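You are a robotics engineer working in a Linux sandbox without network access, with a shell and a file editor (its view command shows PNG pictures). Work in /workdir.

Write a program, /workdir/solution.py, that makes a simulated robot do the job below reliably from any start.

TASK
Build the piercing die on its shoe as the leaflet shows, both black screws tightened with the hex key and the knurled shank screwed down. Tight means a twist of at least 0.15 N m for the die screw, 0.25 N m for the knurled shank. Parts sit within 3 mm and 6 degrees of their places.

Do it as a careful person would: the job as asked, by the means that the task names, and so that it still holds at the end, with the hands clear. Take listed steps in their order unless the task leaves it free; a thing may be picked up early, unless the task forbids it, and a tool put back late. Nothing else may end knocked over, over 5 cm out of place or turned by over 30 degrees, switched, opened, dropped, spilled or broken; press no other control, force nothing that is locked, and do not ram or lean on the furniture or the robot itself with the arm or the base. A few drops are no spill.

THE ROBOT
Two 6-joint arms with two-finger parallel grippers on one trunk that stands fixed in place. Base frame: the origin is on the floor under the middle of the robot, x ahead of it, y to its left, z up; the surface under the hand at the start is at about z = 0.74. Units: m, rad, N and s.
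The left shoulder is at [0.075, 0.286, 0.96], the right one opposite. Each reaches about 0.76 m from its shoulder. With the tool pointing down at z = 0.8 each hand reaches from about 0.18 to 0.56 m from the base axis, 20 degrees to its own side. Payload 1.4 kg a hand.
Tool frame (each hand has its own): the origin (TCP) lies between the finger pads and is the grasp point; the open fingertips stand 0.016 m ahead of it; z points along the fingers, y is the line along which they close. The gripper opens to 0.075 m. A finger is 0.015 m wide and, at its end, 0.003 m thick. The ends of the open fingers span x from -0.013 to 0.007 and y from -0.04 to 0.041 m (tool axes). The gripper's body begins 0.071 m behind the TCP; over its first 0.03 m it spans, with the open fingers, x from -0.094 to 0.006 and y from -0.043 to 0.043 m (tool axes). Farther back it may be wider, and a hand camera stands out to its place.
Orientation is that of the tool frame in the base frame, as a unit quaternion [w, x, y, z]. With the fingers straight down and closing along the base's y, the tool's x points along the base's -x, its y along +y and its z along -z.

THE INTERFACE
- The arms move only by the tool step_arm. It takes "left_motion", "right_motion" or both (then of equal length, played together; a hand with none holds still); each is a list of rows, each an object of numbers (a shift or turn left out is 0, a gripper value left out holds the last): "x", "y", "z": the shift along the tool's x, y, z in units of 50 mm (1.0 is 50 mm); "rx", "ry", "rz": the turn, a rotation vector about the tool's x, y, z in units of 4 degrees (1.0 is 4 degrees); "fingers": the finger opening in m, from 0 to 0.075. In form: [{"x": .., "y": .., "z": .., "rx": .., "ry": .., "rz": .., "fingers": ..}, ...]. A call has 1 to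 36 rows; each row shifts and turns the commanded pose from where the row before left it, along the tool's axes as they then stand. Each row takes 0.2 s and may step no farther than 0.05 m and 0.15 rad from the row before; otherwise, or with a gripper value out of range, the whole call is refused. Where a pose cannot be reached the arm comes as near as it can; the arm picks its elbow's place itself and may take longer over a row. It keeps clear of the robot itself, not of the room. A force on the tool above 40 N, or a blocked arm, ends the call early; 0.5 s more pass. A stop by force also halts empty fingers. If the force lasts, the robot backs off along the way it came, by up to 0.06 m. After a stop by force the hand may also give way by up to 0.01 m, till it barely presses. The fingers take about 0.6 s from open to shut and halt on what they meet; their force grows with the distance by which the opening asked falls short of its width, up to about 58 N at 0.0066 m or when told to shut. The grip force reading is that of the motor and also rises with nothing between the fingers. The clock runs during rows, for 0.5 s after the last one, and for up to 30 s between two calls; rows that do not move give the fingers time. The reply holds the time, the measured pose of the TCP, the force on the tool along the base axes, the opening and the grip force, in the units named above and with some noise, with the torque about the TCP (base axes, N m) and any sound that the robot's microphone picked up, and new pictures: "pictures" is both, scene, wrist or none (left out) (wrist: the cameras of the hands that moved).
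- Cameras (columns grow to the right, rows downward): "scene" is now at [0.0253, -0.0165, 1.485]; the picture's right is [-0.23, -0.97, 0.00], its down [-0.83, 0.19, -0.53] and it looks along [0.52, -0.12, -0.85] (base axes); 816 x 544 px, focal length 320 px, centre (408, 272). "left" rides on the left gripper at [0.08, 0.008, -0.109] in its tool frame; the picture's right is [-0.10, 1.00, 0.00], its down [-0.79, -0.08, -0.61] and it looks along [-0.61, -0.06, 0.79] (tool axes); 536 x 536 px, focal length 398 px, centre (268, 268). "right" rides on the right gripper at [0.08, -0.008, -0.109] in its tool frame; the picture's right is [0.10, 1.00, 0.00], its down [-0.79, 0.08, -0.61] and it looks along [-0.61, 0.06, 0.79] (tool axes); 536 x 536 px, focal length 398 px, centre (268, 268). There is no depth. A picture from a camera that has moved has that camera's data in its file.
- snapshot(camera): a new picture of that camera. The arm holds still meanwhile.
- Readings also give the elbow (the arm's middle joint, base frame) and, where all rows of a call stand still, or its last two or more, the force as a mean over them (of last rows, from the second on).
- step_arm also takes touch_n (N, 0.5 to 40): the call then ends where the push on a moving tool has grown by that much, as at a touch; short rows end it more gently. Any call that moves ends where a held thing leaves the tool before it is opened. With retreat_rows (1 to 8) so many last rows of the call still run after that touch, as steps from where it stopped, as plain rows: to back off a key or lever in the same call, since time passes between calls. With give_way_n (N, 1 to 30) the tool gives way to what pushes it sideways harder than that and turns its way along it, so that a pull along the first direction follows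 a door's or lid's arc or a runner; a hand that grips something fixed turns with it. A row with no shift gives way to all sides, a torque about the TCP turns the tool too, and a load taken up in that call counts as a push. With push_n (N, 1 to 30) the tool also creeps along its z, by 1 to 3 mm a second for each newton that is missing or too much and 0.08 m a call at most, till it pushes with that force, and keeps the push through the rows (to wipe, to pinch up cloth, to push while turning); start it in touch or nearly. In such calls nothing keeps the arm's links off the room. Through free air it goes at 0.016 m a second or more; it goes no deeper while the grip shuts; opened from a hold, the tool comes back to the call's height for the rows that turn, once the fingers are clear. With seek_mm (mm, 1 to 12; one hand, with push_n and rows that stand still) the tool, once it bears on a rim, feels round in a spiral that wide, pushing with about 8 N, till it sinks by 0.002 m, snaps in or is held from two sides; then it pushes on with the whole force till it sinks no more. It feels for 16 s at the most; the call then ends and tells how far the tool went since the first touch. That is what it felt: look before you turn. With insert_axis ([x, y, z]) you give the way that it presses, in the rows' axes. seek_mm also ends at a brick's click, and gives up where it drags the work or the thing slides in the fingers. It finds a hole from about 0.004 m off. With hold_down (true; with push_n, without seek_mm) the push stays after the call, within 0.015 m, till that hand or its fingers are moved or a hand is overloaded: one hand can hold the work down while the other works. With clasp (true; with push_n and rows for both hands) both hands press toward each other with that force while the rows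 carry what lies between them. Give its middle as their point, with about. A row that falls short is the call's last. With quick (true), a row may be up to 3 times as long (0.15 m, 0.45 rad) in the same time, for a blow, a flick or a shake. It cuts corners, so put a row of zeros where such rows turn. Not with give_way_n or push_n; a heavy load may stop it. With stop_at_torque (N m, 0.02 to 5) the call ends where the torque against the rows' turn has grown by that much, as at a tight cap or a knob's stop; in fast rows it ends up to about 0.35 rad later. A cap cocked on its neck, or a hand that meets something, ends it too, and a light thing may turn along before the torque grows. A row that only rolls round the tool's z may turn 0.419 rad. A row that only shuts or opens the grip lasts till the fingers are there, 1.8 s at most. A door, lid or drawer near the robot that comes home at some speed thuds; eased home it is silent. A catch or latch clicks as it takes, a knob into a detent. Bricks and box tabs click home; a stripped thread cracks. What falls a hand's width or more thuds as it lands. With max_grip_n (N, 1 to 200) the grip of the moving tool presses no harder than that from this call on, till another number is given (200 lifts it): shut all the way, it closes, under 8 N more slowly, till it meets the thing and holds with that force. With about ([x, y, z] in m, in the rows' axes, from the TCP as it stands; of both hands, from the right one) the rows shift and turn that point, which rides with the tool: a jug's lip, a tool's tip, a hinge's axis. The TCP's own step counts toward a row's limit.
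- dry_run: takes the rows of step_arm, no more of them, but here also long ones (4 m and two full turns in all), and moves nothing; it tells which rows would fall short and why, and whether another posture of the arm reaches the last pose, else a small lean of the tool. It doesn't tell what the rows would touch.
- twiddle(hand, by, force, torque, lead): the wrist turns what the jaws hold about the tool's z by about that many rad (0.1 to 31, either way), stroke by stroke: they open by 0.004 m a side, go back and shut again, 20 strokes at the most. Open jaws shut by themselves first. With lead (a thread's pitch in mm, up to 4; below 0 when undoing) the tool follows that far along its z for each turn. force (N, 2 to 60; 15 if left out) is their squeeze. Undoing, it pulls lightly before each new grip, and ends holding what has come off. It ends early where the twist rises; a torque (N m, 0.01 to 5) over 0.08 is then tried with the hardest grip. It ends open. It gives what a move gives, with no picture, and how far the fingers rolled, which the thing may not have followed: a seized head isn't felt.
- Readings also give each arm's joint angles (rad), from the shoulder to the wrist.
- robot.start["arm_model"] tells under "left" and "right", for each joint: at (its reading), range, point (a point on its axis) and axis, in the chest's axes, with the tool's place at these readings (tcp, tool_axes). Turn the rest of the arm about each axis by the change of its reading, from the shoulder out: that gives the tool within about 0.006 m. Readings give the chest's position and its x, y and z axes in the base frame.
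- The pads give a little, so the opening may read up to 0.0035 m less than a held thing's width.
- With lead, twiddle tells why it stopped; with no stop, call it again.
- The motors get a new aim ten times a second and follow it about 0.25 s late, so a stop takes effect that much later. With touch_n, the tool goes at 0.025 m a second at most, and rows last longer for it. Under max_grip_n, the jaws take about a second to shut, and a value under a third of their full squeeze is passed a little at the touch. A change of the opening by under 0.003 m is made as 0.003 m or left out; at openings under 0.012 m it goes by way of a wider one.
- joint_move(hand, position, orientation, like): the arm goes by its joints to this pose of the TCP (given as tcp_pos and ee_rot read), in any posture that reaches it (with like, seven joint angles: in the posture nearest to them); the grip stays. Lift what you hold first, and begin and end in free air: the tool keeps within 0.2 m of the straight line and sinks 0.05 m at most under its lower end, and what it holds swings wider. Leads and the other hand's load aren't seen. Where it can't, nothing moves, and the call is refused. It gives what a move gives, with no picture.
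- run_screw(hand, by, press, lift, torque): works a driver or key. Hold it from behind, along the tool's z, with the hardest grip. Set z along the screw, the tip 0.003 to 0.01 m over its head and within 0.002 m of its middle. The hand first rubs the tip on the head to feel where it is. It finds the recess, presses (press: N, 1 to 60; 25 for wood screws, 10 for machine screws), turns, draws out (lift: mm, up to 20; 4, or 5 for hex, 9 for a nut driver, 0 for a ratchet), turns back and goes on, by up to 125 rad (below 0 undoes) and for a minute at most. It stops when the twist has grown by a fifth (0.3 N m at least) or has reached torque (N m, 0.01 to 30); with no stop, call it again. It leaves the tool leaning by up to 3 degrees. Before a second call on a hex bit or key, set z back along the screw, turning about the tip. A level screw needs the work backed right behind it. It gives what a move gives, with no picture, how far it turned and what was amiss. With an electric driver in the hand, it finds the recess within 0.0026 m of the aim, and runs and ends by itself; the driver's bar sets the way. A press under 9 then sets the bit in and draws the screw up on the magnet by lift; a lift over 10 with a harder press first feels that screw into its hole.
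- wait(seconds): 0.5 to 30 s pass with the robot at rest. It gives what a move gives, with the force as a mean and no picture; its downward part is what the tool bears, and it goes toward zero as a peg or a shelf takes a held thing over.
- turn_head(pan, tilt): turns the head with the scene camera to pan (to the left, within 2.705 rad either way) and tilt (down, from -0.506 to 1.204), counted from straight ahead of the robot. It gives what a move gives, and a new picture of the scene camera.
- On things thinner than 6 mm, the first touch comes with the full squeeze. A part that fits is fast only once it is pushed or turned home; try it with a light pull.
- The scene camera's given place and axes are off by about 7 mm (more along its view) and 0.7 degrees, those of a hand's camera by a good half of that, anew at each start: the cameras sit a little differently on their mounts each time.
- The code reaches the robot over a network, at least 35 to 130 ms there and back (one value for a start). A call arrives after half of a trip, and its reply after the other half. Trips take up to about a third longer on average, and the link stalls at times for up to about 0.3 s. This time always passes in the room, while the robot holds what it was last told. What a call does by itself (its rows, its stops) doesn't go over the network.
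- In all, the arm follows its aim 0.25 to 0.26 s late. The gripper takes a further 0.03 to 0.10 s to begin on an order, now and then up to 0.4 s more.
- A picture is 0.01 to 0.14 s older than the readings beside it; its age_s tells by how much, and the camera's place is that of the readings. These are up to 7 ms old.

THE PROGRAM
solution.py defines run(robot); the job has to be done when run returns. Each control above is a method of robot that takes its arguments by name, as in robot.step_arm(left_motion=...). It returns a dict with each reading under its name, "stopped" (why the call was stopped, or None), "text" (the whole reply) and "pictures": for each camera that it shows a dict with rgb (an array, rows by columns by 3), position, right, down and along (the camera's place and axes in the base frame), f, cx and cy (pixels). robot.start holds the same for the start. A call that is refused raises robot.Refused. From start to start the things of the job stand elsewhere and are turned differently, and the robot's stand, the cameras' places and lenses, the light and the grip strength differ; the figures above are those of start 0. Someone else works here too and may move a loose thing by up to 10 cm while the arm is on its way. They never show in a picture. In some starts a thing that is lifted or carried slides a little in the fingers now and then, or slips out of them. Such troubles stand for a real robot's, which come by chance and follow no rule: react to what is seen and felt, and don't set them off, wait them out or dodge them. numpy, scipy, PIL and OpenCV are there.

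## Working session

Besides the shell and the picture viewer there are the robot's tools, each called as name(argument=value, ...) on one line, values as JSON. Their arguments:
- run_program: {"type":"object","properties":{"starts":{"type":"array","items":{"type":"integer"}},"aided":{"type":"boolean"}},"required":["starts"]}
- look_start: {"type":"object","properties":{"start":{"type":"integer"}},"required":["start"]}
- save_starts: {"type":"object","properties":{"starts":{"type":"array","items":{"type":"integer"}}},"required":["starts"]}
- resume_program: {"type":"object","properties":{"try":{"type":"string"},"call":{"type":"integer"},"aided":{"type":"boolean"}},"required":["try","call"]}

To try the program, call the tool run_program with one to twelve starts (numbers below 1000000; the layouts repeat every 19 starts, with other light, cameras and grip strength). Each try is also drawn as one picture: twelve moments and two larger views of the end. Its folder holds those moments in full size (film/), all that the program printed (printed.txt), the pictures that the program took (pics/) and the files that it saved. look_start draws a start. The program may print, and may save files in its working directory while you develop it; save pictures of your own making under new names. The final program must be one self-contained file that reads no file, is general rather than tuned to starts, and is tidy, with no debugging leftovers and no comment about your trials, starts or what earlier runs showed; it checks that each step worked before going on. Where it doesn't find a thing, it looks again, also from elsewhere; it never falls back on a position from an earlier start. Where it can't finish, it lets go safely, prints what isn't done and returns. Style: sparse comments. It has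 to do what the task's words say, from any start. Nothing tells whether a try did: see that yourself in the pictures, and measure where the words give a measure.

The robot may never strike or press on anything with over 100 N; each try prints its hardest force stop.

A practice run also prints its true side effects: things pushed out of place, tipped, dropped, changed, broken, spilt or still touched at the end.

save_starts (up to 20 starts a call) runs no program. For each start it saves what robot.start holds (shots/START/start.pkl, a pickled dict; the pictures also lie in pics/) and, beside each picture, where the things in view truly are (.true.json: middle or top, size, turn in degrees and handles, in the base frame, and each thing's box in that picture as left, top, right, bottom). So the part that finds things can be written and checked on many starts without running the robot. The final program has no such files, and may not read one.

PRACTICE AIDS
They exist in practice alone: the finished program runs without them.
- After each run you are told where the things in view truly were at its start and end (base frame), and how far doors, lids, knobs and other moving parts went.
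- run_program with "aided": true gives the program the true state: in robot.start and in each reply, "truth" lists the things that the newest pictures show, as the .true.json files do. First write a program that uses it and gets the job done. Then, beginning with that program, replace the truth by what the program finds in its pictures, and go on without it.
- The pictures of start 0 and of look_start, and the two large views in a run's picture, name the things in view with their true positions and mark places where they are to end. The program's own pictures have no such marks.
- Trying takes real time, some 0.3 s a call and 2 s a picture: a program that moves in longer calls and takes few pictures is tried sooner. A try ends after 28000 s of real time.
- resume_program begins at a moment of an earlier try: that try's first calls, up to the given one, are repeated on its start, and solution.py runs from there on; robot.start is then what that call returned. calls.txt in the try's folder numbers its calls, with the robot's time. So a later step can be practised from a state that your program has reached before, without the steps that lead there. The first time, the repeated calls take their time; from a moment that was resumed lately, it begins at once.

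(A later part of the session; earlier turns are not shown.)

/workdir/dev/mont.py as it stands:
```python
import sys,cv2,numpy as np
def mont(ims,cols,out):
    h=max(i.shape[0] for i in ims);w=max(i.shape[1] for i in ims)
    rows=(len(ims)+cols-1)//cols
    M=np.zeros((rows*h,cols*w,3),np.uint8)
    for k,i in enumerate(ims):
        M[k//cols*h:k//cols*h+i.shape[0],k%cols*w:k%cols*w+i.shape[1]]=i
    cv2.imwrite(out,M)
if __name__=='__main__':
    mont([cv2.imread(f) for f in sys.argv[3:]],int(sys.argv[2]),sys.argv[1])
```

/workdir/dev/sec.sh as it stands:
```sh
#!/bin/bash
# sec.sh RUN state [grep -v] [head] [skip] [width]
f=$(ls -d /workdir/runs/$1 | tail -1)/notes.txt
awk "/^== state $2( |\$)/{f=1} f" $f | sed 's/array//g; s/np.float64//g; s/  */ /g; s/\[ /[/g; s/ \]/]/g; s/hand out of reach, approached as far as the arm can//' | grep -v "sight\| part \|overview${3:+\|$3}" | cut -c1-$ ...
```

View /workdir/v/a.png

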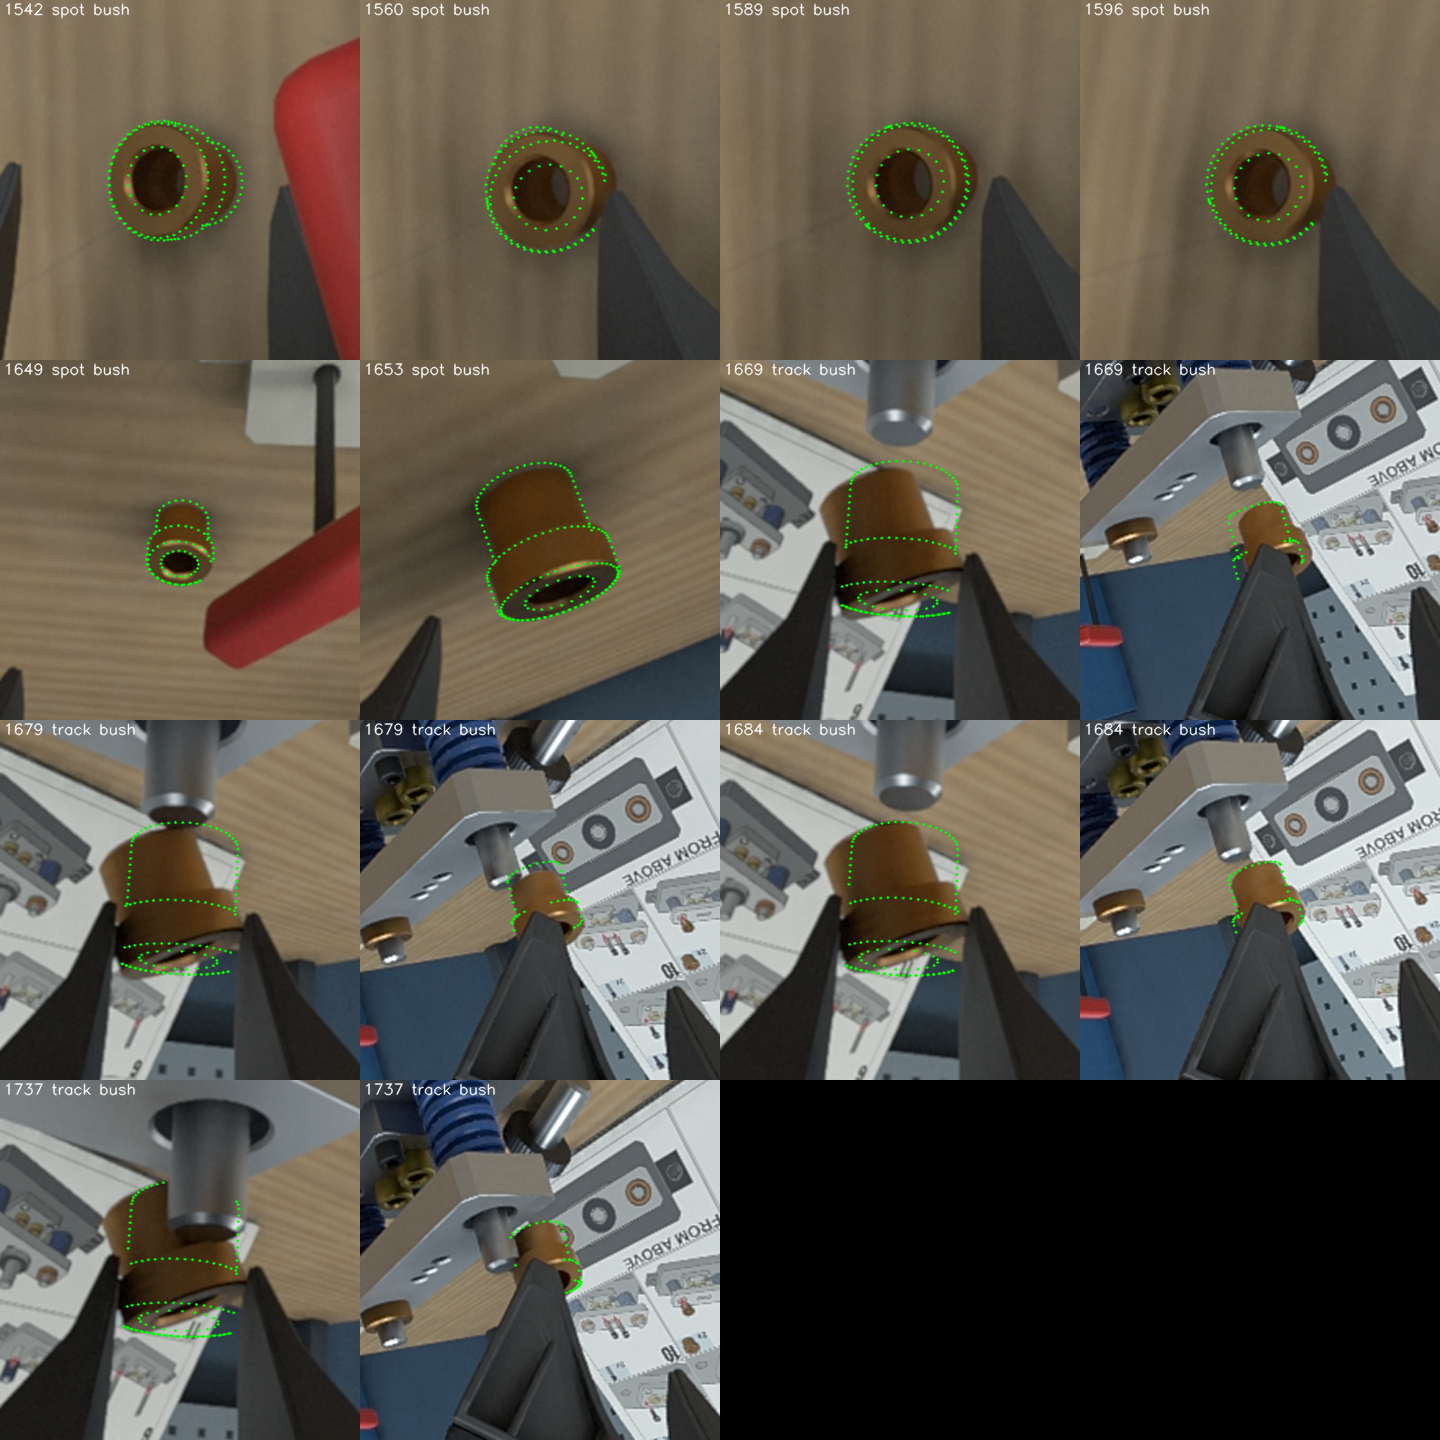

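```bash
cd /workdir && dev/sec.sh 051_start17 451 "miss\|host\|wide\|lag" 135 1 215 | grep -v "^ in \|^ head" | cut -c1-150 | head -80
```

```text
== state 451 
 vantages 100 [(410, 156, 15)] barred 0
 track 2 0.8 157 [0.22 -3.23 0.48] slip [0.88 0.19 -0.83 -0.12 0.18 -0.03] arm [0.29 -1.74 0.08] [0.47 0.34 0.42]
 track 2 0.9 183 [0.96 0.36 -0.86] slip [-0.32 0.04 0.54 -0.05 -0.41 -0.01] arm [0.56 -1.15 -0.56] [0.6 0.26 0.41]
 steady [0.86 -1.81 -0.56]
 track 2 0.74 159 [-1.29 -0.07 1.02] slip [0.31 -0.05 -0.29 -0.03 0.34 -0.08] arm [-0.88 -0.65 0.38] [0.53 0.34 0.43]
 wound 125.84 Tz 0.01 [] F [-4.4 -4.7 -1.5] off [3.25 -2.74 -0.24]
 track 2 0.81 160 [0.01 0.22 -0.29] slip [2.41 -1.66 1.01 0.53 -0.05 -0.15] arm [-0.87 -0.89 0.29] [0.42 0.33 0.41]
 wound 125.83 Tz 0.01 [] F [-4. -4. 0.] off [1.74 -0.79 1.09]
 track 2 0.74 160 [0.16 -0.02 -0.12] slip [2.5 -2.11 0.81 0.26 0.21 -0.17] arm [-0.81 -0.78 0.39] [0.42 0.33 0.42]
 wound 125.91 Tz 0.05 [] F [-3.6 -4.4 -1.9] off [4.31 -2.49 0.87]
 track 2 0.63 161 [-0.22 0.09 0.03] slip [2.69 -1.81 0.63 0.31 0.12 -0.16] arm [-1.06 -0.6 0.5] [0.43 0.33 0.41]
 wound 125.65 Tz 0.07 [] F [-2.5 -3.7 0.8] off [4.42 -2.86 2.26]
 track 2 0.58 168 [0.73 -0.77 0.27] slip [2.22 -2.01 0.65 0.4 0.93 -0.22] arm [-0.45 -0.95 0.66] [0.43 0.34 0.41]
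 wound 125.7 Tz 0.03 [] F [-3.5 -4. 2.5] off [2.67 -1.65 1.97]
 track 2 0.55 167 [-0.23 -0.41 0.06] slip [1.91 -1.77 1.04 0.14 0.82 -0.14] arm [-0.9 -0.88 0.6] [0.43 0.34 0.43]
 wound 125.91 Tz 0.02 [] F [-2.6 -3.9 -2.9] off [3.99 -2.17 -0.36]
 track 2 0.54 177 [-0.2 -0.29 0.23] slip [2.33 -1.64 0.8 0.49 0.48 -0.16] arm [-1.11 -0.87 0.74] [0.43 0.34 0.43]
 wound 125.73 Tz 0.03 [] F [0.5 0.8 7.2] off [4.08 -4.56 3.64]
 track 2 0.49 201 [-2.02 0.71 1.06] slip [1.28 1.05 -1.39 0.18 -0.3 -0.13] arm [-0.91 -0.28 0.06] [0.57 0.39 0.42]
 wound 125.53 Tz 0.06 [] F [-4.2 -4.6 4.3] off [2.6 -2.74 3.24]
 track 2 0.5 197 [-0.66 -0.73 -0.2] slip [2.21 -0.84 0.89 0.18 0.82 0.3] arm [-0.68 -0.89 0.34] [0.56 0.39 0.44]
 wound 126.25 Tz 0.05 [] F [-2.7 -4.4 0.2] off [5.37 -1.18 1.74]
 track 2 0.45 203 [-1.82 -0.07 0.12] slip [1.17 -0.1 0.44 -0.66 0.32 0.29] arm [-0.46 -0.92 0.06] [0.59 0.4 0.44]
 wound 125.77 Tz 0.03 [] F [-3.1 -4.5 3.] off [3.34 -4.62 3.23]
 track 2 0.53 199 [-1.09 -0.4 -0.04] slip [1.75 -0.92 1.02 -0.7 0.16 0.47] arm [-0.11 -1.33 0.35] [0.57 0.36 0.41]
 wound 125.78 Tz 0.04 [] F [-1.4 -1.1 6.2] off [3.78 -3.37 3.73]
 track 2 0.56 202 [-1.4 1.52 -0.41] slip [0.74 -1.48 0.75 -0.34 -0.35 0.33] arm [-0.93 -0.54 -0.42] [0.53 0.36 0.43]
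 wound 125.84 Tz 0.08 [] F [-3.5 -3.6 -1.5] off [0.24 1.33 -0.26]
 track 2 0.48 202 [-0.56 0.7 0.25] slip [2.08 -1.6 0.23 0.45 -0.08 0.05] arm [-1.23 -0.44 0.38] [0.53 0.37 0.4]
 wound 126.06 Tz 0.03 [] F [-4.8 -4.5 -1.5] off [0.43 -0. -1.01]
 track 2 0.35 202 [-0.37 -0.3 -0.08] slip [2.21 -0.45 0.09 0.39 -0.19 -0.18] arm [0.86 -1.81 -0.56] [0.53 0.4 0.43]
 wound 125.77 Tz 0.05 [] F [-2.8 -3.1 -1.1] off [-0.48 -0.52 -0.68]
 track 2 0.29 202 [-0.21 0.1 0.05] slip [2.1 -1.01 0.79 0.57 0.3 -0.31] arm [0.86 -1.81 -0.56] [0.48 0.37 0.4]
 wound 125.98 Tz 0.06 [] F [4.7 2.5 -0.9] off [-1.36 0.21 -1.36]
 track 2 0.33 205 [-0.99 -0.23 -0.46] slip [2.95 -0.44 0.68 0.35 0.09 -0.16] arm [0.86 -1.81 -0.56] [0.55 0.39 0.41]
 wound 125.92 Tz 0.09 [] F [-2.9 -3.9 -1.1] off [1.13 -0.67 -0.4]
 track 2 0.34 203 [-1.57 -1.23 0.31] slip [2.23 0.26 -0.08 -0.17 0.91 0.02] arm [0.86 -1.81 -0.56] [0.52 0.37 0.42]
 wound 126.06 Tz 0.04 [] F [-3.6 -5.2 -0.9] off [0.48 -0.32 -1.28]
 track 2 0.33 206 [-0.25 -0.93 0.19] slip [2.16 -0.84 -0.6 0.48 0.94 -0.2] arm [0.86 -1.81 -0.56] [0.57 0.37 0.42]
 wound 126.12 Tz 0.04 [] F [-2.8 -4.2 -2.1] off [0.34 -1.6 -1.27]
 track 2 0.32 200 [-0.29 -1.72 -0.47] slip [2.33 -0.26 -0.04 0.13 0.63 -0.09] arm [0.86 -1.81 -0.56] [0.5 0.37 0.47]
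 wound 125.93 Tz 0.07 [] F [-4. -3.9 0.1] off [0.02 -0.06 -0.08]
 track 2 0.33 205 [-0.77 -1.28 -0.09] slip [2.79 -0.45 -0.26 0.24 0.82 -0.13] arm [0.86 -1.81 -0.56] [0.51 0.36 0.42]
 wound 125.69 Tz 0.05 [] F [-3. -3.4 -1.4] off [-0.06 -0.76 0.64]
 track 2 0.34 205 [-1.17 -1.55 -0.23] slip [2.64 -0.36 -0.05 0.22 1.32 -0.13] arm [0.86 -1.81 -0.56] [0.52 0.37 0.42]
 wound 125.67 Tz 0.06 [] F [-3.1 -3.5 -1.1] off [-0.58 -1.07 -0.76]
 track 2 0.34 202 [-1.15 -1.45 0.08] slip [2.76 -0.01 -0.25 -0.03 0.67 0.02] arm [0.86 -1.81 -0.56] [0.57 0.37 0.49]
 wound 125.82 Tz 0.04 [] F [-2.3 -3.8 -0.5] off [-0.52 -0.7 -0.8]
 track 2 0.25 204 [-0.84 -1.38 0.15] slip [2.45 -0.14 -0.26 0.2 0.66 -0.1] arm [0.86 -1.81 -0.56] [0.48 0.37 0.45]
 wound 125.77 Tz 0.02 [] F [-3.3 -5.1 -0.8] off [-0.99 -0.34 -0.97]
 track 2 0.31 203 [-1.35 -1.58 -0.31] slip [3.51 -0.05 0.54 -0.03 1.42 -0.05] arm [0.86 -1.81 -0.56] [0.49 0.37 0.46]
 wound 125.93 Tz 0.02 [] F [-3.6 -3.2 -1.] off [0.31 -1.61 -1.74]
 track 2 0.24 203 [0.27 -2.36 -0.07] slip [2.92 -1. -0.26 0.62 1.36 -0.34] arm [0.86 -1.81 -0.56] [0.53 0.38 0.42]
 wound 125.77 Tz 0.06 [] F [-3.4 -2.8 -1.] off [-0.97 0.62 -0.35]
 track 2 0.32 202 [-0.96 -2.23 0.] slip [2.79 -0.2 -0.03 0.01 1.9 -0.08] arm [0.86 -1.81 -0.56] [0.53 0.37 0.44]
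 wound 125.85 Tz 0.05 [] F [3.9 2.5 -0.4] off [-0.64 -0.14 -0.23]
 track 2 0.29 202 [-0.77 -2.53 -0.12] slip [3.27 -0.28 -0.53 0.1 1.42 -0.09] arm [0.86 -1.81 -0.56] [0.46 0.35 0.43]
 wound 125.95 Tz 0.03 [] F [-2.7 -4. -1.5] off [0.17 -0.39 0.25]
 track 2 0.25 202 [-0.71 -1.92 0.26] slip [3.11 -0.29 -0.72 0.21 1.05 -0.09] arm [0.86 -1.81 -0.56] [0.52 0.37 0.46]
 wound 125.76 Tz 0.04 [] F [-4.9 -4.7 -2.2] off [0.99 -2.23 -0.69]
 track 2 0.26 203 [-1.4 2.59 -0.55] slip [-0.39 -0.61 2.46 0.38 0.1 -0.14] arm [0.86 -1.81 -0.56] [0.59 0.39 0.41]
 wound 125.8 Tz 0.05 [] F [-2.7 -3. -0.9] off [1.63 -1.41 0.21]
 track 2 0.34 203 [-0.72 2.55 -1.06] slip [-0.45 -1.18 2.84 0.56 0.13 -0.22] arm [0.86 -1.81 -0.56] [0.58 0.37 0.42]
 wound 125.56 Tz 0.04 [] F [-4.4 -5.2 -0.9] off [-0.07 -1.5 0.64]
 track 2 0.31 204 [-0.85 2.32 -0.88] slip [-0.02 -0.88 2.35 0.49 0.16 -0.07] arm [0.86 -1.81 -0.56] [0.6 0.37 0.42]
 wound 125.9 Tz 0.05 [] F [-4.3 -5. -2.3] off [-1.23 -3.48 0.68]
TROUBLE a screw does not get tight
 vantages 100 [(319, 144, 11)] barred 0
 track 2 0.44 220 [0.83 0.24 -1.76] slip [-0.63 -1.05 -0.01 0.38 1.79 -0.01] arm [1.95 1.29 -0.3] [0.55 0.37 0.56]
 down 20.19 15.53 [0.02 1.67] F [3.1 0.9 10.] 1.4
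 PECK 0.0 0.0 inf
 track 2 0.46 216 [-0.9 0.11 -0.31] slip [0.71 -0.51 0.01 0.28 0.77 0.06] arm [1.83 0.42 -0.32] [0.54 0.36 0.5]
```

```bash
cd /workdir/dev && cat > d10.py <<'E'
import sys,glob,cv2
from mont import mont
d=sorted(glob.glob(f'/workdir/runs/{sys.argv[1]}'))[-1];lo,hi,step=map(int,sys.argv[2:5])
F=[f for f in sorted(glob.glob(d+'/shots/*track*.png')) if lo<=int(f.split('/')[-1][:4])<=hi]
calls=sorted({f.split('/')[-1][:4] for f in F})[::step][:6]
G=[f for f in F if f.split('/')[-1][:4] in calls][:12]
mont([cv2.imread(f) for f in G],4,'/workdir/v/a.png');print(len(G))
E
python d10.py 051_start17 451 900 4; dev=1; ../dev/sec.sh 051_start17 451 "miss\|host\|wide\|lag" 135 1 260 | grep "^ in \|^ head" | head -44 | cut -c1-200
```

```text
12
 head [429.05 -21.19 53.28] 0.8 46 (([-3.05, -11.81, 0.22]), -167.0, 0) 
 in [-1. 0.94 -2.] [-0.2 -0.3 0.6]
 head [429.02 -21.18 53.07] 0.87 52 (([-3.02, -11.82, 0.43]), 71.0, 0) 
 in [0.36 -0.19 -0.24] [3.8 1.7 2.4]
 head [428.98 -21.16 52.96] 0.77 52 (([-2.98, -11.84, 0.54]), 35.0, 0) 
 in [0.51 -0.23 -1.3] [0.8 0.2 6.8]
 head [428.94 -21.15 52.62] 0.79 52 (([-2.94, -11.85, 0.88]), -49.0, 0) 
 in [-0.42 -0.21 -1.16] [3.7 1.5 7.7]
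 head [428.91 -21.14 52.26] 0.81 52 (([-2.91, -11.86, 0.24]), -157.0, 0) 
 in [-1.51 -1.24 -0.79] [5.1 1.2 6.7]
 head [428.93 -21.14 51.95] 0.82 51 (([-2.93, -11.86, 0.55]), 120.0, 0) 
 in [-0.77 0.81 -1.66] [2.2 0.7 3.9]
 head [428.88 -21.14 51.59] 0.76 50 (([-2.88, -11.86, 0.91]), 10.0, 0) 
 in [0.76 0.51 -0.48] [3.8 0.7 8.4]
 head [428.87 -21.18 51.21] 0.76 50 (([-2.87, -11.82, 0.29]), -98.0, 0) 
 in [-0.27 0.37 0.72] [4.9 1.2 8.4]
 head [428.86 -21.22 50.68] 0.78 50 (([-2.86, -11.78, 0.82]), 143.0, 0) 
 in [-1.33 -0.01 0.65] [4. 0.4 8.3]
 head [428.87 -21.25 50.46] 0.74 50 (([-2.87, -11.75, 1.04]), 71.0, 0) 
 in [-0.12 -0.14 0.75] [4.1 -0.6 8.6]
 head [428.87 -21.23 50.17] 0.8 50 (([-2.87, -11.77, 0.33]), -48.0, 0) 
 in [1.11 0.36 0.35] [2.9 0.8 8.3]
 head [428.86 -21.24 49.64] 0.68 50 (([-2.86, -11.76, 0.86]), -162.0, 0) 
 in [0.42 -0.17 -3.11] [0.7 0.7 0.3]
 head [428.84 -21.22 49.63] 0.72 50 (([-2.84, -11.78, 0.87]), -162.0, 0) 
 in [1.31 0.5 -3.96] [1.6 1.1 -0.1]
 head [428.85 -21.2 49.64] 0.72 50 (([-2.85, -11.8 , 0.86]), -162.0, 0) 
 in [0.03 -0.77 -1.63] [-1.6 -0.7 0.5]
 head [428.84 -21.17 49.61] 0.7 50 (([-2.84, -11.83, 0.89]), -162.0, 0) 
 in [-1.96 -0.25 -2.46] [1.1 -0.2 1.9]
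 head [428.84 -21.19 49.55] 0.74 50 (([-2.84, -11.81, 0.95]), -162.0, 0) 
 in [0.33 0.59 -2.4] [1.7 0.9 -0.1]
 head [428.81 -21.19 49.56] 0.68 50 (([-2.81, -11.81, 0.94]), -162.0, 0) 
 in [-0.55 0.89 -3.44] [3.3 2.1 -0.3]
 head [428.81 -21.2 49.56] 0.66 50 (([-2.81, -11.8 , 0.94]), -162.0, 0) 
 in [-0.12 0.34 -2.45] [0.9 0.2 0.7]
 head [428.76 -21.2 49.54] 0.62 50 (([-2.76, -11.8 , 0.96]), -162.0, 0) 
 in [0.12 1.05 -1.97] [1.3 0.2 0.8]
 head [428.79 -21.21 49.54] 0.64 50 (([-2.79, -11.79, 0.96]), -162.0, 0) 
 in [-1.03 -0.34 -0.87] [3.2 0.9 1.]
 head [428.81 -21.2 49.52] 0.64 50 (([-2.81, -11.8 , 0.98]), -162.0, 0) 
 in [0.7 -0.42 -4.49] [-2. -0.6 0.3]
 head [428.79 -21.21 49.46] 0.68 47 (([-2.79, -11.79, 1.04]), -162.0, 0) 
 in [-0.1 0.03 -2.12] [1.2 0.7 -0.2]
```

View /workdir/v/a.png

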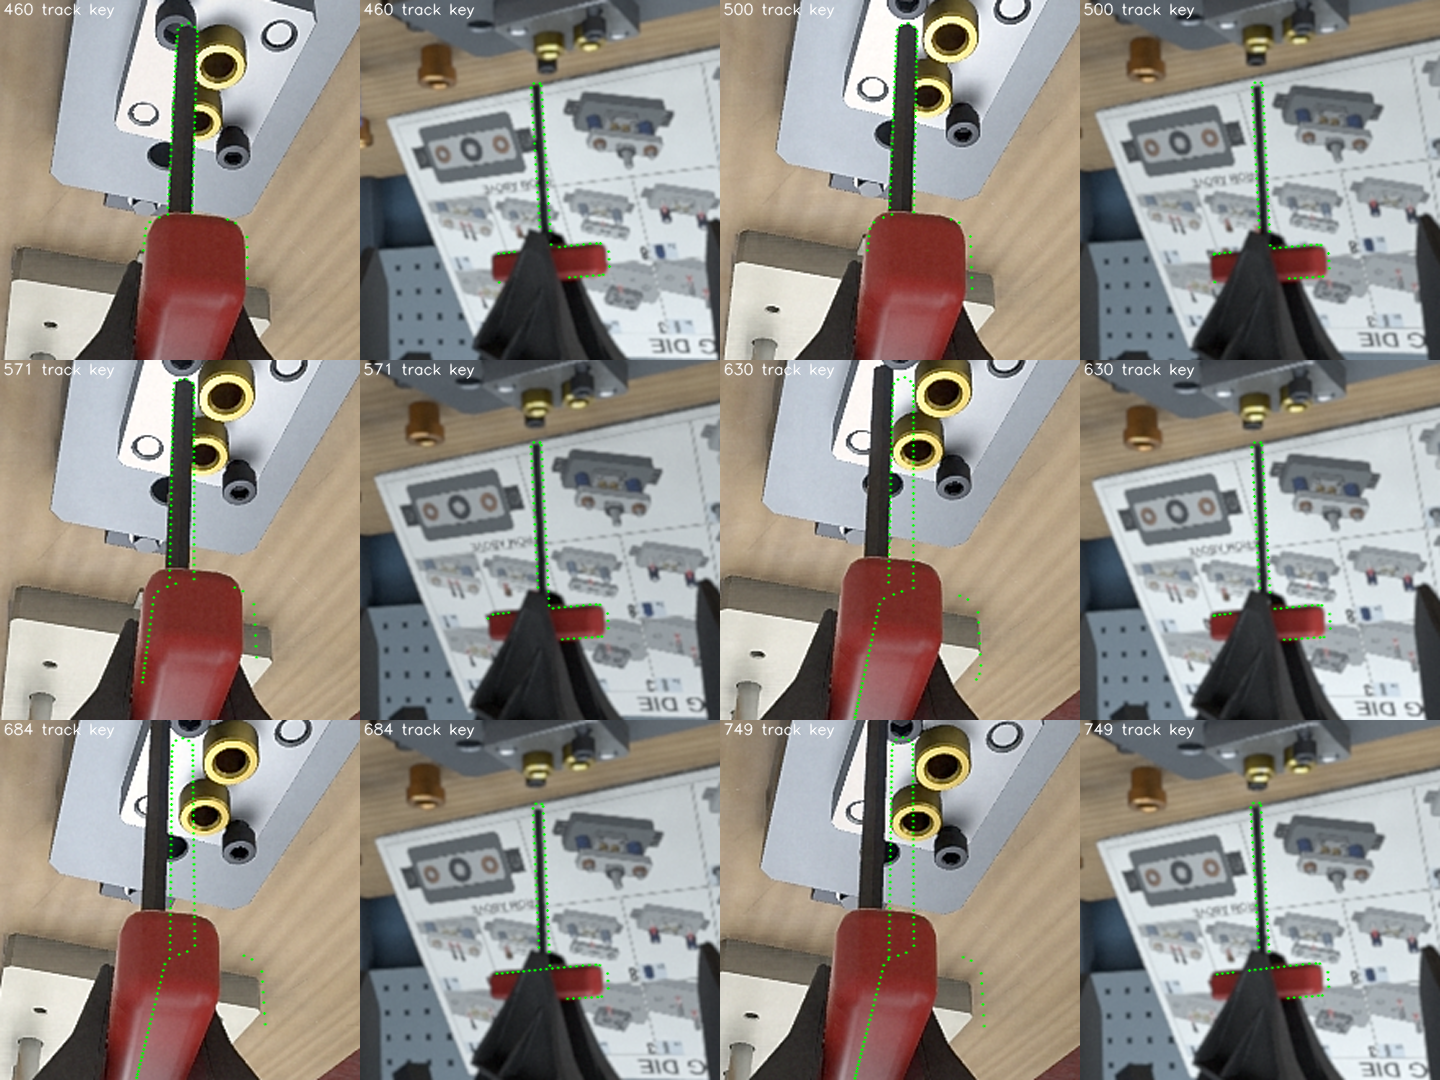

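```bash
cd /workdir/dev && ../dev/sec.sh 051_start13 1289 "miss\|host\|wide" 26 1 200; grep -h "inspect" ../runs/05[01]*/notes.txt | sed 's/array//g; s/np.float64//g; s/  */ /g' | awk '{print}' | python -c "
import sys,re,numpy as np
for l in sys.stdin:
    n=[float(x) for x in re.findall(r'-?\d+\.?\d*(?:e-?\d+)?',l)]
    if n[4]>2.5 or n[0]<0.5 or np.hypot(n[2],n[3])>2: print(l.strip()[:170])
"; python - <<'E'
import glob,cv2
from mont import mont
F=[f for f in sorted(glob.glob('/workdir/runs/051_start11/shots/*seat*.png')) if 385<int(f.split('/')[-1][:4])<430]+[f for f in sorted(glob.glob('/workdir/runs/051_start11/shots/*spot*.png')) if 410<int(f.split('/')[-1][:4])<440]+[f for f in sorted(glob.glob('/workdir/runs/051_start13/shots/*seat*.png')) if 1290<int(f.split('/')[-1][:4])<1350]
mont([cv2.imread(f) for f in F[:6]],3,'/workdir/v/a.png')
E
```

```text
== state 1289 fit a plate
plate plan right 1.32 1.85 tilt 40 [-5.92 0. 17.39] drop 0 [418. -185.55 9.] to [518.86 40.57 75.]
 spot plate q 2.28 0.84 share 0.69 176 [0. -1. 0.] [-0.24 0.56 0.56 0.28]
 grip 49.9 50.0 [0.26 -0.61 0.25 -0.21 -0.05 0.07]
 lag right [6.65 0.95 0.46] [8.12 2.31 1.5] None
 vantages 100 [(305, 162, 19)] barred 0
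 track 2 0.71 319 [-1.77 -0.23 -1.47] slip [-0.29 0.22 0.86 0.49 -0.11 0.1] arm [-1.61 -1.01 -0.98] [0.36 0.41 0.35]
 down -2.75 -1 [-0.68 -2.52] F [2.7 1.4 -0.7] -2.9
 inspect plate 0.82 350 [2. 2.42 0.76] -0.15 [0.82, 0.79, 0.22, 0.31, 0.26, 0.3] (([-8.86, 1.43, 0.]), 90.0, 0)
TROUBLE the plate does not sit right
plate plan left 1.18 1.25 tilt -16 [-2.06 0. 11.71] drop 0 [520.86 43. 84.76] to [518.86 40.57 75.]
 spot plate q -0.83 0.41 share 0.96 190 [4.5 9.5 0.] [0.73 -0.73 -1.54 0.06]
 grip 49.9 50.0 [0.4 0.19 -0.08 0.14 0.12 0.25]
 lag left [-5.23 3.39 4.56] [-4.66 1.93 3.51] None
 vantages 100 [(306, -158, 14)] barred 0
 track 2 0.89 171 [-0.77 0.64 -0.04] slip [0.47 -0.27 1.03 -0.02 0.18 -0.06] arm [-1.03 1.38 0.85] [0.44 0.58 0.37]
 down -1.92 -1 [-1.96 2.68] F [-3.3 0. -0.5] -4.1
 inspect plate 0.76 381 [-0.12 -0.17 0.64] -0.11 [0.76, 0.73, 0.43, 0.33, 0.32, 0.27] (([-10.86, -1.57, 0.]), 90.0, 0)
== state 1363 fit a bush
bush plan right 0.64 2.09 tilt 24 [-3.1 0. 34.66] drop 6 [523.08 -209.58 13.5] to [519.07 -17.43 75.]
 spot bush q 2.24 1.0 share 0.63 171 [-1. 1. 0.] [-0.25 -0. 0.73 0.37]
 grip 28.6 30.0 [1.69 -0.16 1.1 0.18 0.11 0.04]
 vantages 100 [(298, 129, 14)] barred 0
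 track 2 0.56 177 [2.07 2.25 1.14] slip [-0.86 0.24 0.95 -0.06 -1.11 -0.01] arm [0.76 1.19 1.64] [0.39 0.34 0.39]
 down 0.74 -1 [-0.31 -0.17] F [-2.3 -0.7 1.2] -0.2
 inspect bush 0.73 166 [-0.26 -0.26 2.44] 0.27 [0.73, 0.75, 0.35, 0.31, 0.27, 0.29] (([-11.07, -0.57, 0.5]), -98.0, 0)
inspect pin 0.49 84 [-0.1 0.04 -1.46] 0.06 [0.49, 0.39, 0.56, 0.39, 0.31, 0.33] (([-1.29, -0.76, -0.5 ]), 13.0, 180)
inspect pin 0.45 58 [ 0.06 -0.27 -0.94] -0.01 [0.45, 0.55, 0.32, 0.3, 0.31, 0.35] (([ 4.45, 8.42, -0.5 ]), 50.0, 0)
inspect plate 0.77 360 [-2.9 -0.31 0.33] -0.12 [0.77, 0.37, 0.26, 0.23, 0.19, 0.24] (([-12.39, -16.8 , 0. ]), 90.0, 0)
inspect shank 0.15 354 [-0.04 -0. 0.74] 0.1 [0.15, 0.16, 0.23, 0.22]
inspect pin 0.46 57 [ 0.03 0.06 -0.51] 0.04 [0.46, 0.4, 0.16, 0.19, 0.17, 0.22] (([ 5.87, -8.01, -0.5 ]), 95.0, 0)
inspect screw 0.84 61 [-0.5 0.75 8.24] -0.02 [0.71, 0.74, 0.84, 0.31, 0.35] (([2.63, 7.55, 0. ]), 117.0, 0)
inspect plate 0.82 350 [2. 2.42 0.76] -0.15 [0.82, 0.79, 0.22, 0.31, 0.26, 0.3] (([-8.86, 1.43, 0. ]), 90.0, 0)
inspect pin 0.49 59 [-0.1 0.08 -1.12] 0.0 [0.49, 0.5, 0.28, 0.28, 0.23, 0.24] (([-1.06, -1.63, -0.5 ]), 178.0, 0)
```

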